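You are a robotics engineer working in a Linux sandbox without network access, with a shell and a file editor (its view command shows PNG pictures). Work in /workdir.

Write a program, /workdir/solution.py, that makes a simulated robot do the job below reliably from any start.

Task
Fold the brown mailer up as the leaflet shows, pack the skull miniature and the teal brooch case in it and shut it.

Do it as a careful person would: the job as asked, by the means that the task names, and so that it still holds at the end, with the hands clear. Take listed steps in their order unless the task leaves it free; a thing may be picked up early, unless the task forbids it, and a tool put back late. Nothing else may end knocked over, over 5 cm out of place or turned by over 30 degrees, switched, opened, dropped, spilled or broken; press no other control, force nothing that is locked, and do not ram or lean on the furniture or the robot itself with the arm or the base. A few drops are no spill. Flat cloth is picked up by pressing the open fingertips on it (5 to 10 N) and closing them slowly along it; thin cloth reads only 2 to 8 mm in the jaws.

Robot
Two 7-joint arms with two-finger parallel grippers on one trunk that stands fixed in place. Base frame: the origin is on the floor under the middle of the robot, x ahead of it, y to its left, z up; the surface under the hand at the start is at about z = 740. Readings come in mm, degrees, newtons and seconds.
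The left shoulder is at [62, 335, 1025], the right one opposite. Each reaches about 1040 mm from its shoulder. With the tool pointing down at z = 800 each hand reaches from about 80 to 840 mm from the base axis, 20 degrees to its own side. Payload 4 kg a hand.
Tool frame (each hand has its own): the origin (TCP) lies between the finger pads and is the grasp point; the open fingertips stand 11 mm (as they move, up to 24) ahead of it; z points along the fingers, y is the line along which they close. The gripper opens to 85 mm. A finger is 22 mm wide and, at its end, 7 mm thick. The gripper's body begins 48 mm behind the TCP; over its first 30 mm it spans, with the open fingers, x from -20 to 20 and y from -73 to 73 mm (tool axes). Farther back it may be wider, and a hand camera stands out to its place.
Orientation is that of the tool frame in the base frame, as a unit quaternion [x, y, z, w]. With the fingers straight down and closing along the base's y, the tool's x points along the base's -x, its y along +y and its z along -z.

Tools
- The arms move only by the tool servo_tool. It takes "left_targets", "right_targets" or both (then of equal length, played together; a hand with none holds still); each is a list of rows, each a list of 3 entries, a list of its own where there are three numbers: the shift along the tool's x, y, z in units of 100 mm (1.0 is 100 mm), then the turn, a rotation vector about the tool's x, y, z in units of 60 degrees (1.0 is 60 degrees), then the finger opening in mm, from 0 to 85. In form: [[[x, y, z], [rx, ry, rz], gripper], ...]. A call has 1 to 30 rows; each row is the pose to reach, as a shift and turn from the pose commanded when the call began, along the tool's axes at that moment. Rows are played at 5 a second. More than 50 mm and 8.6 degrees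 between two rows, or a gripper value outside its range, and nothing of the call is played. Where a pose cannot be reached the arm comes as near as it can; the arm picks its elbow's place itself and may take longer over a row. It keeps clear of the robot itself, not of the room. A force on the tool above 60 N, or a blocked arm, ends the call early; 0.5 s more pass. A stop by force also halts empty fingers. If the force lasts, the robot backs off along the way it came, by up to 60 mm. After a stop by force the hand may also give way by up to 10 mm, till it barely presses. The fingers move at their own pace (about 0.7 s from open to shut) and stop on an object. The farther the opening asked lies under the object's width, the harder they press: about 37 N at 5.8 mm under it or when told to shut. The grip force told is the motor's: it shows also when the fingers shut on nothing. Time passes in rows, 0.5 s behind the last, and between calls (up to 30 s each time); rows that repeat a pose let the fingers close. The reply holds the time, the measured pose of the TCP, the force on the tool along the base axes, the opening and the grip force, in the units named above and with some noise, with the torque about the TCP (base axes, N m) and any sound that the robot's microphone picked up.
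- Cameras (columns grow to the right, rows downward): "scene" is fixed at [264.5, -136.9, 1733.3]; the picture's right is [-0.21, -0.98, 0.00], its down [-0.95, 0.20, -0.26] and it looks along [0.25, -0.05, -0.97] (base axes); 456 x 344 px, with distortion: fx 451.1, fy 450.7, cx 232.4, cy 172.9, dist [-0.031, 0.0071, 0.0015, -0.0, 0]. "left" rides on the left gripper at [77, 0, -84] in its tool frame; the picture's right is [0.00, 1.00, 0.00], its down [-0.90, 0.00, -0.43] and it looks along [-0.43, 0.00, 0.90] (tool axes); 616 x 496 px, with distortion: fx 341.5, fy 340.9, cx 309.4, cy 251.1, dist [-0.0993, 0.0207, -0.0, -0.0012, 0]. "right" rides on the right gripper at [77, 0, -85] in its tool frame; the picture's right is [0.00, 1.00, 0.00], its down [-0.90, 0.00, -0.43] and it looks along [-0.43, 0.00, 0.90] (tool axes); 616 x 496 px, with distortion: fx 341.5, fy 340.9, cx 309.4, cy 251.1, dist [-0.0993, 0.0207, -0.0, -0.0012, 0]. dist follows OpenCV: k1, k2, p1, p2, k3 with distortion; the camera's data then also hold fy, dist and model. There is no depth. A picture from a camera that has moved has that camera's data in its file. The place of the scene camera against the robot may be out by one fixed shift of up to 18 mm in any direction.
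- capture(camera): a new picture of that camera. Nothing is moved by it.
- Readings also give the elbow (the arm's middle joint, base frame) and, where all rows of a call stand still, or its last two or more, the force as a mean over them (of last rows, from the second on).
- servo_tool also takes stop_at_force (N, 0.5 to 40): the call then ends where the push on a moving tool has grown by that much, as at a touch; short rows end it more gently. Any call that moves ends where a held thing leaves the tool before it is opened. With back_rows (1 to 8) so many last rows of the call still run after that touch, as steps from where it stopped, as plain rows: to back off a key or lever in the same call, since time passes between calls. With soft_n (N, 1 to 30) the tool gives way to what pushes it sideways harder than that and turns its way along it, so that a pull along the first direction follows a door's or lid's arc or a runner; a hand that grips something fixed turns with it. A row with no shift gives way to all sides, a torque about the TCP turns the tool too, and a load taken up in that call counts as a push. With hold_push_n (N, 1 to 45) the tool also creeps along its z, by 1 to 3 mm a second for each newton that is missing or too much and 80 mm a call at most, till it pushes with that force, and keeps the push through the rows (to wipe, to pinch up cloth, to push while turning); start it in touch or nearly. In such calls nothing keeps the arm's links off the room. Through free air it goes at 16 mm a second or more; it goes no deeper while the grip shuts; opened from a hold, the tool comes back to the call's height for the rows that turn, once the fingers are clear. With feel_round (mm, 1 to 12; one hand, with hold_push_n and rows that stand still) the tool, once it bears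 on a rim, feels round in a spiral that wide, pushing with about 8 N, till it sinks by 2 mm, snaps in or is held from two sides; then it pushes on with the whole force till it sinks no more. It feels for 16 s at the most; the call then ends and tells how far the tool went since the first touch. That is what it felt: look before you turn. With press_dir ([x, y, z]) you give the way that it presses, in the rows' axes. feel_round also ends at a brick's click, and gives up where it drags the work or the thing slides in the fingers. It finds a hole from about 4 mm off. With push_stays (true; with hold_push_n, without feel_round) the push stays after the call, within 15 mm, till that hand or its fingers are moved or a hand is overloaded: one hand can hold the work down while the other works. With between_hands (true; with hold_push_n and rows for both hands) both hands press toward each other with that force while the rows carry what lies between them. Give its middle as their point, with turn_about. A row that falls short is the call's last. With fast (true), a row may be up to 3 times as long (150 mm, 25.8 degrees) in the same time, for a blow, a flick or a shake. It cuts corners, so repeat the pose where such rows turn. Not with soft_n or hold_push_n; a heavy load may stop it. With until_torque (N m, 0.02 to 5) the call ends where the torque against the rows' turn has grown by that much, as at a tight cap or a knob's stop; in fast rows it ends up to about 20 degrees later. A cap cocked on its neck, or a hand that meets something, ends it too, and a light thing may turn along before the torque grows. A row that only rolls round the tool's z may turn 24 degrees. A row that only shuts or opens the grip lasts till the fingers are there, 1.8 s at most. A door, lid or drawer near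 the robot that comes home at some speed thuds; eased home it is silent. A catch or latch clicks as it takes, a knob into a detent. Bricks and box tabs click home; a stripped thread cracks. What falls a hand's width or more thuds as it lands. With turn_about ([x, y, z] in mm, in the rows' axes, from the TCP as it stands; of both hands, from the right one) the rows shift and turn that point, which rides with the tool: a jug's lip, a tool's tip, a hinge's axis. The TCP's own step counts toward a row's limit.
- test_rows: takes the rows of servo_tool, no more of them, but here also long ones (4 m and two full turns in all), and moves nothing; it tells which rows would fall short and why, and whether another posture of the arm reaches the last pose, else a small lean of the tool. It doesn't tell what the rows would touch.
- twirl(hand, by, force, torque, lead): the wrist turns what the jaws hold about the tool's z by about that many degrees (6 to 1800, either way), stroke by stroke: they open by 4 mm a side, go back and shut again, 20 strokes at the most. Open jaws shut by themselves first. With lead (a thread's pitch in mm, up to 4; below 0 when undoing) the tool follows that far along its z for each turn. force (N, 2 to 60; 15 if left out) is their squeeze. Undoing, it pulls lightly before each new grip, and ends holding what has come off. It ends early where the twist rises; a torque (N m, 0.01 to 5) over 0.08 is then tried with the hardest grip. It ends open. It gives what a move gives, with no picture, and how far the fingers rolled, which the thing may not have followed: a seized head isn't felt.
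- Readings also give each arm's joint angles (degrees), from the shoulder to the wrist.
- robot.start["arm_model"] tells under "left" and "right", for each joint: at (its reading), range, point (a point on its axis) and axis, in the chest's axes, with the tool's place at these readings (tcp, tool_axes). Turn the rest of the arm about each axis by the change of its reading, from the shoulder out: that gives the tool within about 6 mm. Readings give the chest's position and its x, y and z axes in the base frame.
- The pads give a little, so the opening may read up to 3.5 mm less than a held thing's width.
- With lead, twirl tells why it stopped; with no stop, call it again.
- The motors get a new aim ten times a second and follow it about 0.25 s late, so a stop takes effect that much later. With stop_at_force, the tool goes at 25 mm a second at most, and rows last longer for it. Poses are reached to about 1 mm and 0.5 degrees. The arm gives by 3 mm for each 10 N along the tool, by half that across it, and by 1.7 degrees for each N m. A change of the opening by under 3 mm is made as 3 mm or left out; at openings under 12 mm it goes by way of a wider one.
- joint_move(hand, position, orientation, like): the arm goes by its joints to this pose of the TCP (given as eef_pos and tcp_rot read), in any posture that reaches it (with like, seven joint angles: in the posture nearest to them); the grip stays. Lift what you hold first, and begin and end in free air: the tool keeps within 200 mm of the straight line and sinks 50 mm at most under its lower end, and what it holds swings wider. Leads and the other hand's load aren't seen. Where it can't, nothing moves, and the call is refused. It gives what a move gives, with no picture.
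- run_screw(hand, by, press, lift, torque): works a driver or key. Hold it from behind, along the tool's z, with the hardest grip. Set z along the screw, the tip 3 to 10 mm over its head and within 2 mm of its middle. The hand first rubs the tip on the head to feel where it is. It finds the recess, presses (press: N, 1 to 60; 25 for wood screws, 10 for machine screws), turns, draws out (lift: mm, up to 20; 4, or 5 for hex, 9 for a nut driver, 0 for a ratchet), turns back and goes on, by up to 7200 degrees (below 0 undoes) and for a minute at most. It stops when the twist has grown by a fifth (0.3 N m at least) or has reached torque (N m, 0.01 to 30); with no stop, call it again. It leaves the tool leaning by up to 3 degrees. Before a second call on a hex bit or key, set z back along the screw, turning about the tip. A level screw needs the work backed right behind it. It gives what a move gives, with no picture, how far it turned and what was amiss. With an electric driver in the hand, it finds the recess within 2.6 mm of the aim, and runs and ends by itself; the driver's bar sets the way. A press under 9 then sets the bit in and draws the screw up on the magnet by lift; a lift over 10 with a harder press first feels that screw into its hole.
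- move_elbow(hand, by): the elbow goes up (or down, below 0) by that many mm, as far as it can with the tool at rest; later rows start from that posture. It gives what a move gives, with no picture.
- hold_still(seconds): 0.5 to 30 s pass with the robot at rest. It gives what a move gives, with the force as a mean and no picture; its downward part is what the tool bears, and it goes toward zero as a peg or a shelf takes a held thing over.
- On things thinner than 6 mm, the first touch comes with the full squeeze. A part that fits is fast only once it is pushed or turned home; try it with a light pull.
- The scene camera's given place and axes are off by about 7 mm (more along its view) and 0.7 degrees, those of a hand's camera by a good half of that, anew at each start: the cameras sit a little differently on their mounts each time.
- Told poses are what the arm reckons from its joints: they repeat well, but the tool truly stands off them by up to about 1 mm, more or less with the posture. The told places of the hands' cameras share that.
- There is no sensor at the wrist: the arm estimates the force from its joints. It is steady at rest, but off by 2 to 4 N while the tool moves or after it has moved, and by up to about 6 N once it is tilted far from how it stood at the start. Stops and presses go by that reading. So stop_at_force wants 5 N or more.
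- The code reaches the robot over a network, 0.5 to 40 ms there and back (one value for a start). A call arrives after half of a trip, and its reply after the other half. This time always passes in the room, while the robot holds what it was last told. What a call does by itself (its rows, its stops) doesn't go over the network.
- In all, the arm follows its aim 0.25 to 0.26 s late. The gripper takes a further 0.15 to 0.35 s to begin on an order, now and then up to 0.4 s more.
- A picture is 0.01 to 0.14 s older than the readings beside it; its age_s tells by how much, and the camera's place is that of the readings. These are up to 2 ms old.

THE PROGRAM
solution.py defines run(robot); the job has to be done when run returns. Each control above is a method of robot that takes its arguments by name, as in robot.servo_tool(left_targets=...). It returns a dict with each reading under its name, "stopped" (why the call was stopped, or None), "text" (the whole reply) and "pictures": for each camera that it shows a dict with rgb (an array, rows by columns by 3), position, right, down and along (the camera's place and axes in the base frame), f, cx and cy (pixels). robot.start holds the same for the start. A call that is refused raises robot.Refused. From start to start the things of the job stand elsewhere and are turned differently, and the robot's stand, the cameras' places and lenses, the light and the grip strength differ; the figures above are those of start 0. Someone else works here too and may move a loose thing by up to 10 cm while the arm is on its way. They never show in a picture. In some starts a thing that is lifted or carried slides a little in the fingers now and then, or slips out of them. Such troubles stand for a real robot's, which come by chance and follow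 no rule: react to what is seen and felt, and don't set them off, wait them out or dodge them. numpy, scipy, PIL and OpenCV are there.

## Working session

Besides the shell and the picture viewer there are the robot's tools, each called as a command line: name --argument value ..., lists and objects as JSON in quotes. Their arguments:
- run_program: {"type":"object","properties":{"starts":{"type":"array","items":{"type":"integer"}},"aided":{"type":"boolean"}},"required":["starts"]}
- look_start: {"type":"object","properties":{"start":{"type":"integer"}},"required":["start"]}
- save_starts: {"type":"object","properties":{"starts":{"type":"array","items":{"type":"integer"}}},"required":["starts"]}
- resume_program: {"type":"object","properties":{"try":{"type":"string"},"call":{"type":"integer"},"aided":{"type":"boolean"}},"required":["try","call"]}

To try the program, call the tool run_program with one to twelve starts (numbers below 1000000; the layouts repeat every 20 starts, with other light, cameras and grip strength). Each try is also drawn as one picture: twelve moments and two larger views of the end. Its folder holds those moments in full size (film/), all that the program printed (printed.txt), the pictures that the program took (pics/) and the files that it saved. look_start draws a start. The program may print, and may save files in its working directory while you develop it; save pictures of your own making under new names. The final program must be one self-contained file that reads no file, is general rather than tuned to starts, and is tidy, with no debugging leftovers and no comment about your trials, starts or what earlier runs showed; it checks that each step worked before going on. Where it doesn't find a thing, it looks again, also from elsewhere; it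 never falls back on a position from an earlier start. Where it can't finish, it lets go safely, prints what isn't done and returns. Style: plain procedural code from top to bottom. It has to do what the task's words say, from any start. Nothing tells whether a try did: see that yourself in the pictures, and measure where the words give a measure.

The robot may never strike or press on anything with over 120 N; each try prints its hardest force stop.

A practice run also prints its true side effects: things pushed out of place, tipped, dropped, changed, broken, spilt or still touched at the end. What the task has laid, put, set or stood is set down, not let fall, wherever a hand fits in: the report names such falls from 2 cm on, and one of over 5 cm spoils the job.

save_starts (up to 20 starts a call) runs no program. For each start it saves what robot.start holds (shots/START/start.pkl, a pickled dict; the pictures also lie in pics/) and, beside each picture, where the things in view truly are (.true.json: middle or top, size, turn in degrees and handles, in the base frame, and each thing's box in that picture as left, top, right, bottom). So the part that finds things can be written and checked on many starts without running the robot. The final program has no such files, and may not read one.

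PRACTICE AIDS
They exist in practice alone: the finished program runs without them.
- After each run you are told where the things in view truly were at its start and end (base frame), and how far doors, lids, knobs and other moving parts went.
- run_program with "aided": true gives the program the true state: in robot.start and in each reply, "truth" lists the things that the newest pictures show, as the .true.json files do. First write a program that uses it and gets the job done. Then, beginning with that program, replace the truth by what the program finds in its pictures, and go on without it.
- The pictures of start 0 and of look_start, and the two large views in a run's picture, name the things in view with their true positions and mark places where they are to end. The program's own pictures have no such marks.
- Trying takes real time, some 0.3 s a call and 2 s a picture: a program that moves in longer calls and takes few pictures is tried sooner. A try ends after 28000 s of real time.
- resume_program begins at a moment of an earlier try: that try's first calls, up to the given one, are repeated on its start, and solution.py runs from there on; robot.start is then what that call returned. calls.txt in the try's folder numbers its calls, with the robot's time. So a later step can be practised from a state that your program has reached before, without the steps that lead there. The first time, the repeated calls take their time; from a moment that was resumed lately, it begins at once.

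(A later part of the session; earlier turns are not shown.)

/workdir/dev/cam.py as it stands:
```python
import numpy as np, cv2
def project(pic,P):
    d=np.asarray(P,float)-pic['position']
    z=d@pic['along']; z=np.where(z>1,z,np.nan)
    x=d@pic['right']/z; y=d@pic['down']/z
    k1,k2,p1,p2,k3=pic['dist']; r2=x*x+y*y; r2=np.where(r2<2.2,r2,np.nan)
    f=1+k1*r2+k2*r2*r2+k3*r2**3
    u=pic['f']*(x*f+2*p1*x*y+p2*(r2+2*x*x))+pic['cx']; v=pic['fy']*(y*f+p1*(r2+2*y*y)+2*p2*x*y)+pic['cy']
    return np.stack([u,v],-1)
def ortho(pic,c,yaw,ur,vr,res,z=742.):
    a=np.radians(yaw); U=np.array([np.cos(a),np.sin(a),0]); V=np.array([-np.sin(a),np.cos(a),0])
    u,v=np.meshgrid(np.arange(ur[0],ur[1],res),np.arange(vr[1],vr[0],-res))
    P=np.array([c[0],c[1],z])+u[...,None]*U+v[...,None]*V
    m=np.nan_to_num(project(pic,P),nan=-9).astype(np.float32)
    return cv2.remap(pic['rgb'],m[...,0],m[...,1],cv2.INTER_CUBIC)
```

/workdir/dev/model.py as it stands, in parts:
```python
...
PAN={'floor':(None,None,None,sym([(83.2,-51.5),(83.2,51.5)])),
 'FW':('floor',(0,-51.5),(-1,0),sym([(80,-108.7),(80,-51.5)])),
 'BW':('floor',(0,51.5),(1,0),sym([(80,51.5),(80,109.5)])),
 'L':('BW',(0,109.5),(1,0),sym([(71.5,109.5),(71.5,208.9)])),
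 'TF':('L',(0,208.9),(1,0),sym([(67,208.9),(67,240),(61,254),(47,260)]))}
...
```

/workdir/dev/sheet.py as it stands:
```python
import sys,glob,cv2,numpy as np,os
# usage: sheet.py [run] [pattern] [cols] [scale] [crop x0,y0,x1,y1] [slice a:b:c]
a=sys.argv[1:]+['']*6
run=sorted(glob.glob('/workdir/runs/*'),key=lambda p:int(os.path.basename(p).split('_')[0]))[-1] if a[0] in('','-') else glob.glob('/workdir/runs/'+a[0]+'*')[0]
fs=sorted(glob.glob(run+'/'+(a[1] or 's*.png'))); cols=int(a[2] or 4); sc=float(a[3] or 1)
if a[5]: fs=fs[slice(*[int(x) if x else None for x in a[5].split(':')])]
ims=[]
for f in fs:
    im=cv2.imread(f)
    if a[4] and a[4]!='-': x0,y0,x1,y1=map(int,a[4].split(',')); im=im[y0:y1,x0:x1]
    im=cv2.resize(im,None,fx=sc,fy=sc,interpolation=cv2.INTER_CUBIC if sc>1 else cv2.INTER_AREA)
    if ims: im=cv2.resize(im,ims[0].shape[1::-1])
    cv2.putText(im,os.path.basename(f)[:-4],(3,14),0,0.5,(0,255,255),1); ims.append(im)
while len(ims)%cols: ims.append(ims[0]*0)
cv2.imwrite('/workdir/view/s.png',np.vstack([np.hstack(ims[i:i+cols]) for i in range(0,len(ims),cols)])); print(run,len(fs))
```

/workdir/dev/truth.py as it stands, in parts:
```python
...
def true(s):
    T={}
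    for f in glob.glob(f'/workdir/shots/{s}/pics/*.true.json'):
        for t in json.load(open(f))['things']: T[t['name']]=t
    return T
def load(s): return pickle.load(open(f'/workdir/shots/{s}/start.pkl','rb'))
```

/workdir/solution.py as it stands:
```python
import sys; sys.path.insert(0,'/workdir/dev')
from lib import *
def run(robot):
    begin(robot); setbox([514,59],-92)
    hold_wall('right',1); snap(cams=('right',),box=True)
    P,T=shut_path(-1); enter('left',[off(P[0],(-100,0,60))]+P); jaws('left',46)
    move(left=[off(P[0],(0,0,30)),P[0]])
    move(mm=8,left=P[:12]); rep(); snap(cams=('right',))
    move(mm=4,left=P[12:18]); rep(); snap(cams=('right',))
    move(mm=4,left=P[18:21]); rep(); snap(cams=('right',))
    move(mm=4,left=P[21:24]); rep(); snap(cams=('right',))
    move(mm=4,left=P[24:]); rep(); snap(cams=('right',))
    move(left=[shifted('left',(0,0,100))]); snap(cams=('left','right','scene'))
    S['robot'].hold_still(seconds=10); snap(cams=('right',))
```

resume_program --try "037_start18" --call 235 --aided true

```text
start 18: the program ran to its end; ended at 441 s after 25 calls; force stops 0; side effects: art mailer right roll is still touched; picture: runs/039_start18/film.png
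truly, at the start (base frame, mm): brown mailer middle [589.0, 18.0, 741.0], turned -86.0 degrees; skull miniature middle [520.0, -220.0, 748.0], turned -165.0 degrees; brown mailer inside top [593.0, 19.0, 743.0], turned -86.0 degrees; teal brooch case middle [613.0, -260.0, 748.0], turned 87.0 degrees; brown mailer right inner wall middle [600.0, -158.0, 741.0], turned to -0.0 degrees (shut 90.0, open 0.0); brown mailer right front ear middle [517.0, -89.0, 741.0], turned to -0.0 degrees (shut 90.0, open 0.0); brown mailer left front ear middle [504.0, 116.0, 741.0], turned to -0.0 degrees (shut 90.0, open 0.0); brown mailer right wall top middle [598.0, -126.0, 741.0], turned to -0.0 degrees (shut 90.0, open 0.0); brown mailer front wall middle [509.0, 13.0, 741.0], turned to 0.0 degrees (shut 90.0, open 0.0); brown mailer right outer wall middle [596.0, -94.0, 741.0], turned to -0.0 degrees (shut 90.0, open 0.0); brown mailer left outer wall middle [583.0, 131.0, 741.0], turned to -0.0 degrees (shut 90.0, open 0.0); brown mailer left wall top middle [581.0, 163.0, 741.0], turned to -0.0 degrees (shut 90.0, open 0.0); brown mailer left inner wall middle [579.0, 194.0, 741.0], turned to -0.0 degrees (shut 90.0, open 0.0); leaflet middle [802.0, -325.0, 873.0], turned -90.0 degrees; brown mailer left back ear middle [662.0, 125.0, 741.0], turned to 0.0 degrees (shut 90.0, open 0.0); brown mailer right back ear middle [675.0, -79.0, 741.0], turned to 0.0 degrees (shut 90.0, open 0.0)
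truly, at the end (base frame, mm): brown mailer middle [514.0, 56.0, 741.0], turned -92.0 degrees; skull miniature middle [504.0, -225.0, 748.0], turned -143.0 degrees; teal brooch case middle [613.0, -260.0, 748.0], turned 87.0 degrees; brown mailer right wall top middle [511.0, -23.0, 799.0], turned to 94.3 degrees (shut 90.0, open 0.0); brown mailer right outer wall middle [511.0, -27.0, 771.0], turned to 90.4 degrees (shut 90.0, open 0.0); brown mailer right lid wing middle [513.0, -11.0, 777.0], turned to 103.3 degrees (shut 90.0, open 0.0); brown mailer right inner wall middle [511.0, -20.0, 771.0], turned to 85.2 degrees (shut 90.0, open 0.0); brown mailer right front ear middle [482.0, -23.0, 769.0], turned to 90.0 degrees (shut 90.0, open 0.0); brown mailer lid middle [515.0, 56.0, 798.0], turned to 91.5 degrees (shut 90.0, open 0.0); brown mailer tuck flap middle [465.0, 58.0, 770.0], turned to 88.0 degrees (shut 90.0, open 0.0); brown mailer back wall middle [565.0, 55.0, 771.0], turned to 90.7 degrees (shut 90.0, open 0.0); brown mailer front wall middle [462.0, 58.0, 770.0], turned to 89.7 degrees (shut 90.0, open 0.0); brown mailer left wall top middle [516.0, 136.0, 800.0], turned to 90.1 degrees (shut 90.0, open 0.0); brown mailer left lid wing middle [517.0, 125.0, 777.0], turned to 99.1 degrees (shut 90.0, open 0.0); brown mailer left front ear middle [487.0, 137.0, 769.0], turned to 89.4 degrees (shut 90.0, open 0.0); brown mailer left inner wall middle [516.0, 133.0, 771.0], turned to 89.2 degrees (shut 90.0, open 0.0)
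truly, parts that move: brown mailer right inner wall turns from 90 (shut) to 0 (open) degrees: -0 at the start, -0 to 87.3 on the way, 85.2 at the end; brown mailer right front ear turns from 90 (shut) to 0 (open) degrees: -0 at the start, -0 to 90.1 on the way, 90 at the end; brown mailer left front ear turns from 90 (shut) to 0 (open) degrees: -0 at the start, -0 to 89.4 on the way, 89.4 at the end; brown mailer right wall top turns from 90 (shut) to 0 (open) degrees: -0 at the start, -0 to 94.3 on the way, 94.3 at the end; brown mailer front wall turns from 90 (shut) to 0 (open) degrees: 0 at the start, 0 to 90 on the way, 89.7 at the end; brown mailer right outer wall turns from 90 (shut) to 0 (open) degrees: -0 at the start, -0 to 90.5 on the way, 90.4 at the end; brown mailer left outer wall turns from 90 (shut) to 0 (open) degrees: -0 at the start, -0 to 89.5 on the way, 89.5 at the end; brown mailer left wall top turns from 90 (shut) to 0 (open) degrees: -0 at the start, -0 to 90.3 on the way, 90.1 at the end
  right 20 q0 [-13.  57.   0. 105. 104. -84. -18.] q1 [ -5.  65.  -4. 104.  94. -76. -11.] mar 33.0 j 6 elbow y -416.0 -369.0 z 1201.0
5 held t 403.0 | l [-201.8   25.9  160.1] F[ 2.8 -3.6 -2.1] g47.5/0 | r [79.2 -0.  71.2] F[ 1.9 -3.3 23.1] g60.5/2
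6 SNAP  ([513.0, 56.0, 741.0], -92.0, 0) BW=90 FW=90 LIW=89 LLW=99 LWT=90 RFE=90 RIW=85 RLW=103 ROW=90 RWT=94 TF=49
  left 22 q0 [ 29.  35.  20.  66. -12.  80. -98.] q1 [  40.   39.   10.   97.   -9.   45. -114.] mar 24.0 j 4 elbow y 93.0 216.0 z 1331.0
10  t 420.2 | l [  0.1 -24.  127.8] F[-0.4  3.2  2.8] g45.6/1 | r [75.8  1.2 71.2] F[ 1.4 -2.3 22.7] g60.5/1
11 SNAP  ([514.0, 56.0, 741.0], -92.0, 0) BW=91 FW=90 LIW=89 LLW=99 LWT=90 L=36 RFE=90 RIW=85 RLW=103 ROW=90 RWT=94 TF=70
12  t 422.4 | l [  0.3 -22.6 104.3] F[-1.3 -4.4  5.3] g35.1/2 | r [75.7  1.3 71.2] F[ 1.3 -2.3 22.8] g60.5/1
13 SNAP  ([514.0, 56.0, 741.0], -92.0, 0) BW=91 FW=90 LIW=89 LLW=99 LWT=90 L=49 RFE=90 RIW=85 RLW=103 ROW=90 RWT=94 TF=98
14  t 424.0 | l [  0.2 -25.2  92.5] F[-1.6 -3.3  3.5] g32.4/4 | r [75.7  1.3 71.2] F[ 1.  -2.  22.8] g60.5/1
15 SNAP  ([514.0, 56.0, 741.0], -92.0, 0) BW=90 FW=90 LIW=89 LLW=99 LWT=90 L=58 RFE=90 RIW=85 RLW=103 ROW=90 RWT=94 TF=106
16  t 425.8 | l [  0.2 -30.9  76.1] F[ 0.8 -2.7  5.5] g32.4/3 | r [75.5  1.4 71.3] F[ 1.  -1.8 22.9] g60.5/1
17 SNAP  ([514.0, 56.0, 741.0], -92.0, 0) FW=90 LIW=89 LLW=99 LOW=90 LWT=90 L=71 RFE=90 RIW=85 RLW=103 ROW=90 RWT=94 TF=103
18  t 428.8 | l [ -0.  -50.4  57.9] F[-1. -2.  4.] g56.4/0 | r [75.5  1.4 71.3] F[ 0.9 -1.8 22.7] g60.5/1
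19 SNAP  ([514.0, 56.0, 741.0], -92.0, 0) FW=90 LIW=89 LLW=99 LOW=90 LWT=90 L=92 RFE=90 RIW=85 RLW=103 ROW=90 RWT=94 TF=88
23 SNAP  ([514.0, 56.0, 741.0], -92.0, 0) BW=91 FW=90 LFE=89 LIW=89 LLW=99 LWT=90 L=92 RFE=90 RIW=85 RLW=103 ROW=90 RWT=94 TF=88
24 SNAP  ([514.0, 56.0, 741.0], -92.0, 0) BW=91 FW=90 LFE=89 LIW=89 LLW=99 LWT=90 L=92 RFE=90 RIW=85 RLW=103 ROW=90 RWT=94 TF=88
```

```bash
cd /workdir; python3 dev/sheet.py 039 's0[12]*_*t.png' 4 0.75
```

```text
/workdir/runs/039_start18 8
```

View /workdir/view/s.png

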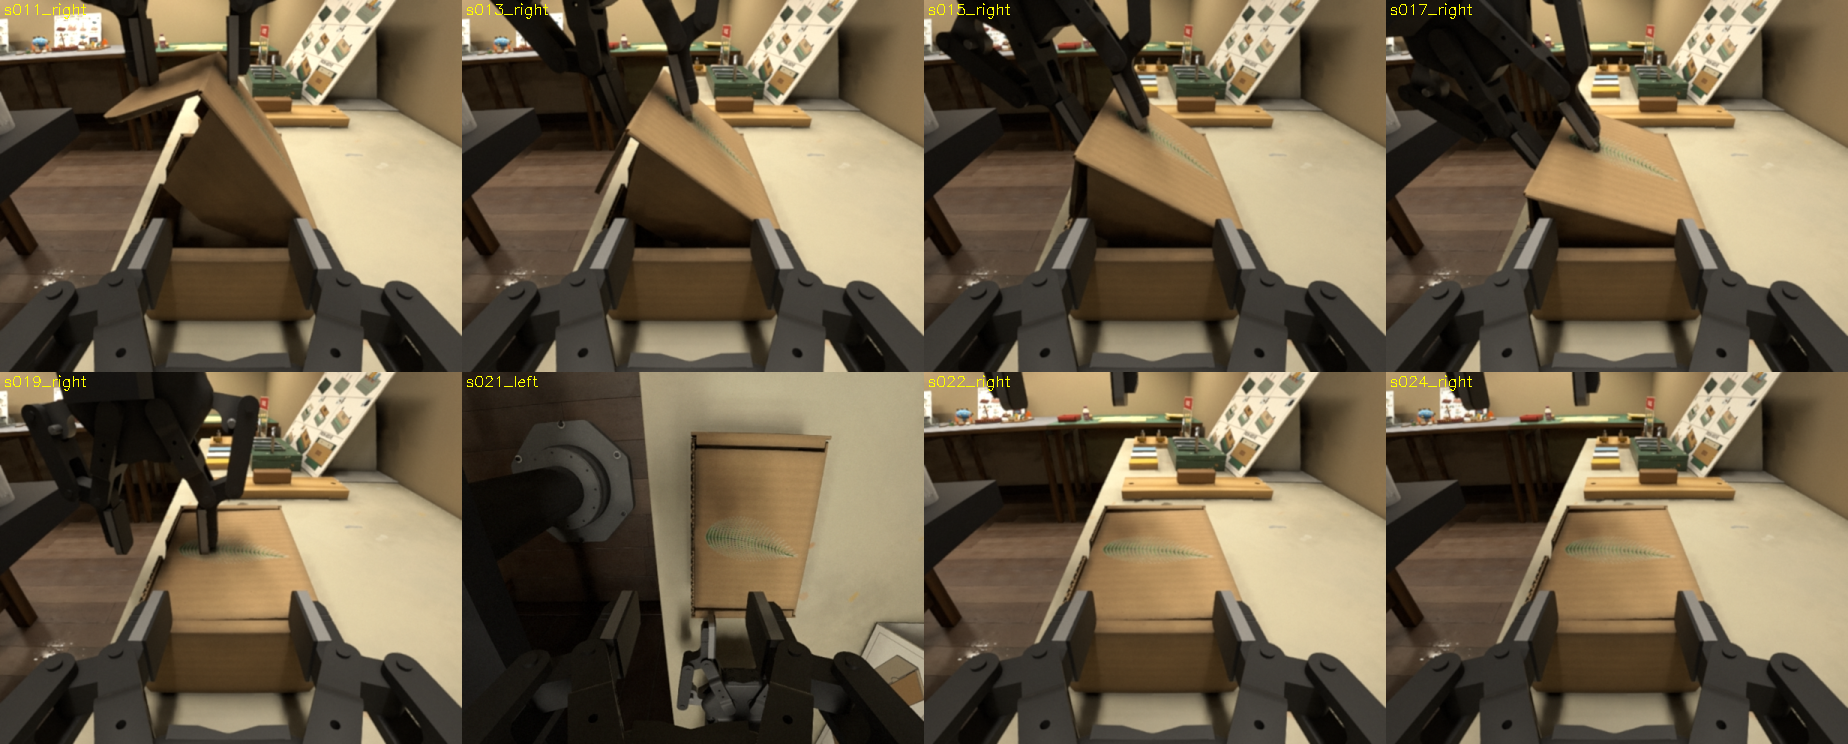

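```bash
cd /workdir/dev; cat truth.py; cat ../runs/014_start18/solution.py; cat > t1.py <<'E'
from truth import *
import numpy as np, cv2, json
from model import PAN
T=true(0); print({k:v for k,v in list(T.items())[:3]})
im=np.full((4*330,5*380,3),255,np.uint8)
for s in range(20):
    T=true(s); ox,oy=(s%5)*380,(s//5)*330
    px=lambda P:np.array([[ox+(420-p[1])*0.38,oy+(920-p[0])*0.55*0.69] for p in P],np.int32)
    def tr(o,poly):
        a=np.radians(o['yaw']); R=np.array([[np.cos(a),-np.sin(a)],[np.sin(a),np.cos(a)]]); return np.array(poly)@R.T+o['centre'][:2]
    m=T['brown mailer']; k=T['skull miniature']; b=T['teal brooch case']; st=load(s)
    for n,p in PAN.items(): cv2.polylines(im,[px(tr(m,p[3]))],True,(30,90,160),1)
    for o,c in((k,(0,0,0)),(b,(160,160,0))):
        w,l=o['size'][0]/2,o['size'][1]/2; cv2.polylines(im,[px(tr(o,[(-w,-l),(w,-l),(w,l),(-w,l)]))],True,c,2)
    cv2.polylines(im,[px([(420,400),(420,-560)])],False,(0,0,255),1)
    p=T.get('press platen')
    if p: cv2.polylines(im,[px(tr(p,[(-134,-41),(134,-41),(134,41),(-134,41)]))],True,(0,160,0),1)
    cv2.putText(im,str(s),(ox+5,oy+15),0,0.6,(0,0,0),2)
    print(s,m['centre'][:2],m['yaw'],k['centre'][:2],k['yaw'],b['centre'][:2],b['yaw'],p and p['centre'][1],st['left_eef_pos'],st['right_eef_pos'])
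cv2.imwrite('../view/s.png',im)
E
python3 t1.py
```

```text
import json,glob,pickle,numpy as np
def true(s):
    T={}
    for f in glob.glob(f'/workdir/shots/{s}/pics/*.true.json'):
        for t in json.load(open(f))['things']: T[t['name']]=t
    return T
def load(s): return pickle.load(open(f'/workdir/shots/{s}/start.pkl','rb'))
import sys; sys.path.insert(0,'/workdir/dev')
from lib import *
def run(robot):
    begin(robot); setbox([589,18],-86)
    zl=lean(0,-10); Y=(-1,0,0)
    P=lambda s,v,w:corner((s*160,v,w),zl,Y,0,1,0)
    move(left=[P(-1,66,60),P(-1,66,8)],right=[P(1,66,60),P(1,66,8)]); jq('left'); jq('right')
    w0={}
    for h,s in(('left',-1),('right',1)):
        move(mm=2,**{h:[P(s,66,-5)]},opts=dict(stop_at_force=6)); w0[h]=where(h)[2]-11*np.sin(np.radians(10))
    print(w0)
    move(mm=4,left=[P(-1,47,w0['left'])],right=[P(1,47,w0['right'])]); rep('at'); snap()
    setbox([470,60],-90)
    move(mm=8,left=[P(-1,47,w0['left'])],right=[P(1,47,w0['right'])]); rep('pulled'); 
    move(left=[P(-1,55,10),P(-1,55,100)],right=[P(1,55,10),P(1,55,100)]); snap(box=True)
    press('right',(55,32,0),z=lean(0,0),g=30,n=10); rep('pressed')
    H=np.array([-55,-51.5,1.4])
    def arc(a,r=42):
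        z=lean(-15,np.interp(a,[0,70],[-25,-5])); a=np.radians(a)
        return corner(H+r*np.array([0,-np.cos(a),np.sin(a)])+1.4*np.array([0,-np.sin(a),-np.cos(a)]),z,Y,0,-1,0)
    move(left=[arc(60,110),arc(-15,80),arc(-22,48)]); jq('left'); rep('under'); snap()
    a0=-22
    for a1 in (40,90,140,165,174):
        move(mm=8,left=[arc(a,np.interp(a,[0,80],[48,42])) for a in np.linspace(a0,a1,int((a1-a0)/8)+2)[1:]]); rep(f'arc {a1}'); a0=a1; snap()
    move(left=[arc(a,52) for a in (150,120,90,70)]+[arc(70,110),at((-200,-60,200),g=0)]); snap(cams=('scene','left'))
    move(right=[shifted('right',(0,0,100))]); snap(box=True)
    move(right=[at((0,-51.5,90),y=(0,1,0),g=50)]); jq('right')
    move(right=[at((0,-51.5,15),y=(0,1,0),g=50)])
    move(right=[at((0,-51.5,15),y=(0,1,0),g=0)]*5); rep('pinch'); snap(cams=('scene','left'))
    for w in (30,60,110):
        move(mm=10,right=[at((0,-51.5,15+w),y=(0,1,0),g=0)]); rep('up'); snap(cams=('scene','left'))
    move(mm=10,right=[at((0,-51.5,15),y=(0,1,0),g=0)]); rep('down'); snap(cams=('scene','left'))
{'brown mailer': {'name': 'brown mailer', 'centre': [529.0, -17.0, 741.0], 'size': [166.0, 103.0, 3.0], 'yaw': -72.0, 'tilt': 0, 'foot_top_z': [740.0, 743.0], 'box': [154, 176, 334, 305]}, 'skull miniature': {'name': 'skull miniature', 'centre': [589.0, -281.0, 748.0], 'size': [50.0, 75.0, 17.0], 'yaw': -102.0, 'tilt': 0, 'foot_top_z': [740.0, 757.0], 'box': [1, 260, 59, 327]}, 'brown mailer inside': {'name': 'brown mailer inside', 'top': [533.0, -16.0, 743.0], 'size': [122.0, 76.0], 'yaw': -72.0}}
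0 [529.0, -17.0] -72.0 [589.0, -281.0] -102.0 [492.0, -378.0] -57.0 None [457.5, 50.4, 982.3] [541.8, -469.9, 1006.3]
1 [624.0, -6.0] -90.0 [575.0, -276.0] 144.0 [537.0, -388.0] -15.0 None [541.0, 51.8, 1077.9] [510.8, -414.3, 1064.6]
2 [530.0, 126.0] -93.0 [478.0, -167.0] -86.0 [535.0, -252.0] -50.0 None [512.8, 179.2, 1033.8] [476.6, -260.7, 1043.7]
3 [565.0, 19.0] -81.0 [563.0, -308.0] -136.0 [471.0, -172.0] 39.0 305.0 [526.8, 133.6, 1014.1] [479.1, -257.1, 1072.5]
4 [514.0, 47.0] -98.0 [503.0, -239.0] 139.0 [616.0, -188.0] -43.0 None [532.9, 106.5, 983.4] [557.2, -286.4, 975.3]
5 [527.0, 42.0] -57.0 [568.0, -224.0] -106.0 [479.0, -192.0] 63.0 None [530.1, 120.7, 996.0] [474.4, -265.8, 1072.8]
6 [514.0, -21.0] -78.0 [500.0, -289.0] 171.0 [468.0, -408.0] 24.0 None [376.1, 12.0, 989.9] [531.3, -453.3, 983.0]
7 [597.0, 99.0] -94.0 [571.0, -261.0] 143.0 [553.0, -165.0] 123.0 405.0 [513.4, 177.5, 1022.2] [494.0, -227.8, 1067.7]
8 [519.0, 53.0] -72.0 [582.0, -351.0] -111.0 [615.0, -234.0] -103.0 None [445.5, 113.7, 1055.1] [448.8, -306.3, 1045.1]
9 [534.0, 51.0] -64.0 [509.0, -217.0] -139.0 [616.0, -231.0] 44.0 405.0 [511.8, 183.3, 978.9] [491.3, -232.4, 1023.5]
10 [625.0, 102.0] -50.0 [593.0, -342.0] 26.0 [493.0, -152.0] -137.0 355.0 [516.6, 168.1, 987.0] [421.6, -183.1, 1076.1]
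11 [534.0, 82.0] -112.0 [486.0, -250.0] -107.0 [557.0, -138.0] 98.0 355.0 [496.8, 218.8, 1026.3] [470.2, -272.6, 1074.5]
12 [593.0, 97.0] 153.0 [555.0, -234.0] -17.0 [462.0, -343.0] -7.0 355.0 [503.6, 204.4, 1000.0] [463.5, -284.6, 1037.2]
13 [561.0, 29.0] -60.0 [514.0, -322.0] -105.0 [615.0, -260.0] 86.0 None [455.2, 64.3, 1074.9] [467.4, -277.1, 1057.7]
14 [579.0, -43.0] -56.0 [511.0, -284.0] 176.0 [633.0, -298.0] 124.0 255.0 [458.2, 37.8, 997.5] [438.4, -321.3, 1069.4]
15 [591.0, 65.0] -80.0 [518.0, -284.0] -144.0 [501.0, -114.0] -95.0 355.0 [508.8, 191.9, 1001.6] [516.3, -286.2, 1005.0]
16 [546.0, -17.0] -106.0 [556.0, -278.0] -129.0 [574.0, -388.0] 111.0 None [542.5, 31.8, 1078.4] [479.8, -317.9, 1060.9]
17 [524.0, 87.0] -83.0 [491.0, -180.0] -111.0 [635.0, -248.0] -77.0 None [446.0, 111.5, 1064.3] [501.8, -207.9, 984.1]
18 [589.0, 18.0] -86.0 [520.0, -220.0] -165.0 [613.0, -260.0] 87.0 None [451.6, 86.2, 1069.7] [468.1, -275.6, 1011.8]
19 [501.0, 57.0] -88.0 [529.0, -359.0] -44.0 [606.0, -151.0] -180.0 355.0 [512.1, 180.2, 1011.0] [458.6, -291.7, 1049.8]
```

View /workdir/view/s.png

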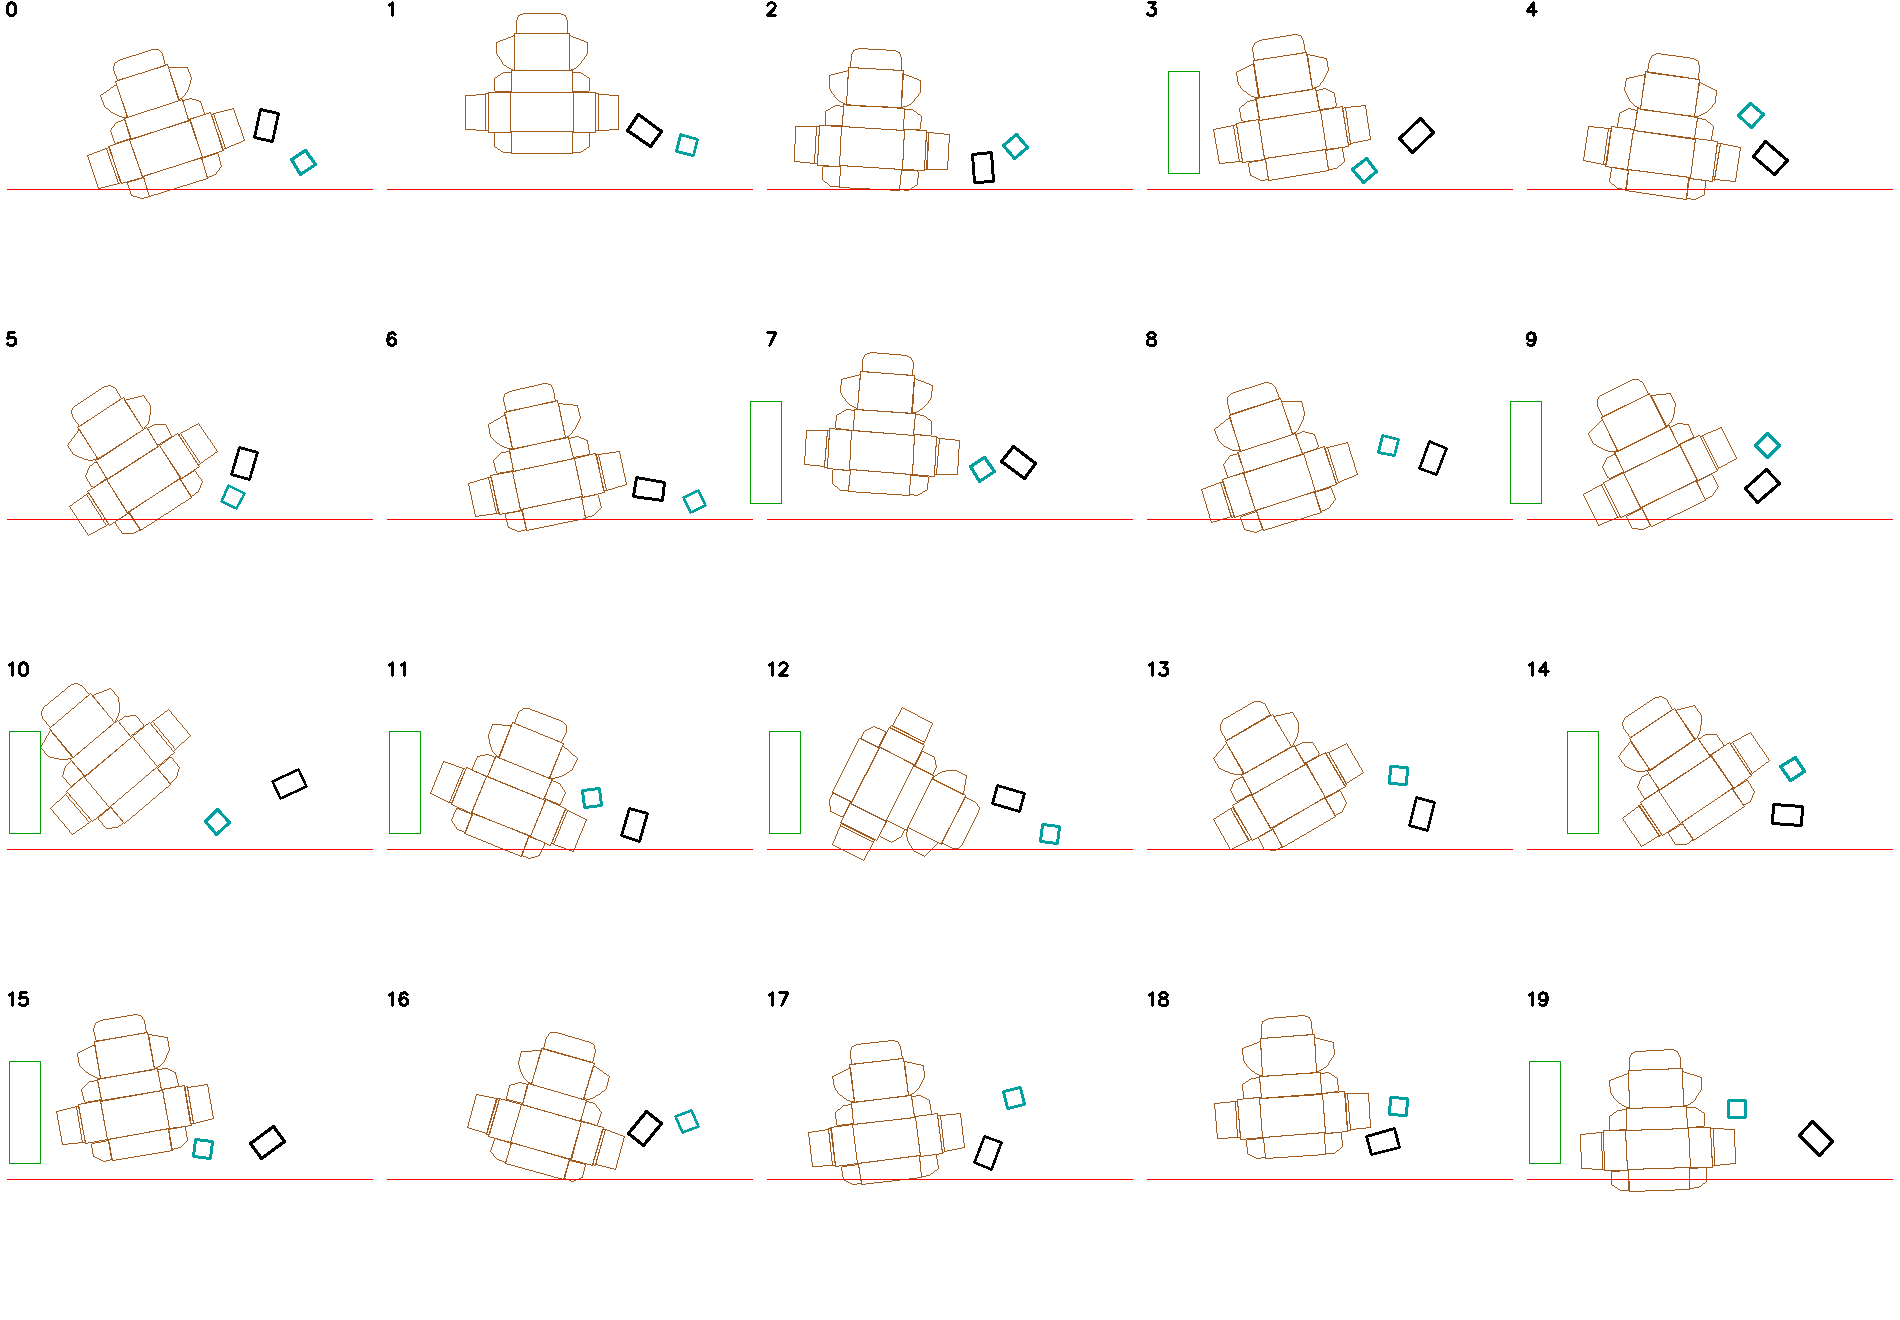

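```bash
cd /workdir/dev; cat > t1.py <<'E'
from truth import *
from cam import *
import numpy as np, cv2
ims=[]
for s in range(20):
    T=true(s); st=load(s); pic=st['pictures']['right']
    row=[]
    for n in('skull miniature','teal brooch case'):
        u,v=project(pic,T[n]['centre']); im=cv2.copyMakeBorder(pic['rgb'],200,200,200,200,0)
        u=int(np.clip(u,-100,700))+200; v=int(np.clip(v,-100,590))+200
        row.append(cv2.resize(im[v-56:v+56,u-56:u+56],None,fx=2,fy=2,interpolation=cv2.INTER_CUBIC))
    ims.append(np.hstack(row))
cv2.imwrite('../view/s.png',np.vstack([np.hstack(ims[i:i+4]) for i in range(0,20,4)])[:,:,::-1])
ims=[cv2.resize(load(s)['pictures']['left']['rgb'],None,fx=0.6,fy=0.6,interpolation=cv2.INTER_AREA) for s in range(20)]
cv2.imwrite('../view/s2.png',np.vstack([np.hstack(ims[i:i+5]) for i in range(0,20,5)])[:,:,::-1])
print(load(0)['pictures']['left'].keys(), load(0).keys())
E
python3 t1.py
```

```text
dict_keys(['position', 'right', 'down', 'along', 'f', 'cx', 'cy', 'fy', 'dist', 'model', 'age_s', 'rgb']) dict_keys(['stopped', 'text', 't', 'left_eef_pos', 'left_tcp_rot', 'left_contact_force', 'left_ft_torque', 'left_opening', 'left_finger_force', 'left_joint angles', 'left_elbow', 'right_eef_pos', 'right_tcp_rot', 'right_contact_force', 'right_ft_torque', 'right_opening', 'right_finger_force', 'right_joint angles', 'right_elbow', 'chest position', 'chest axes', 'pictures', 'arm_model'])
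```

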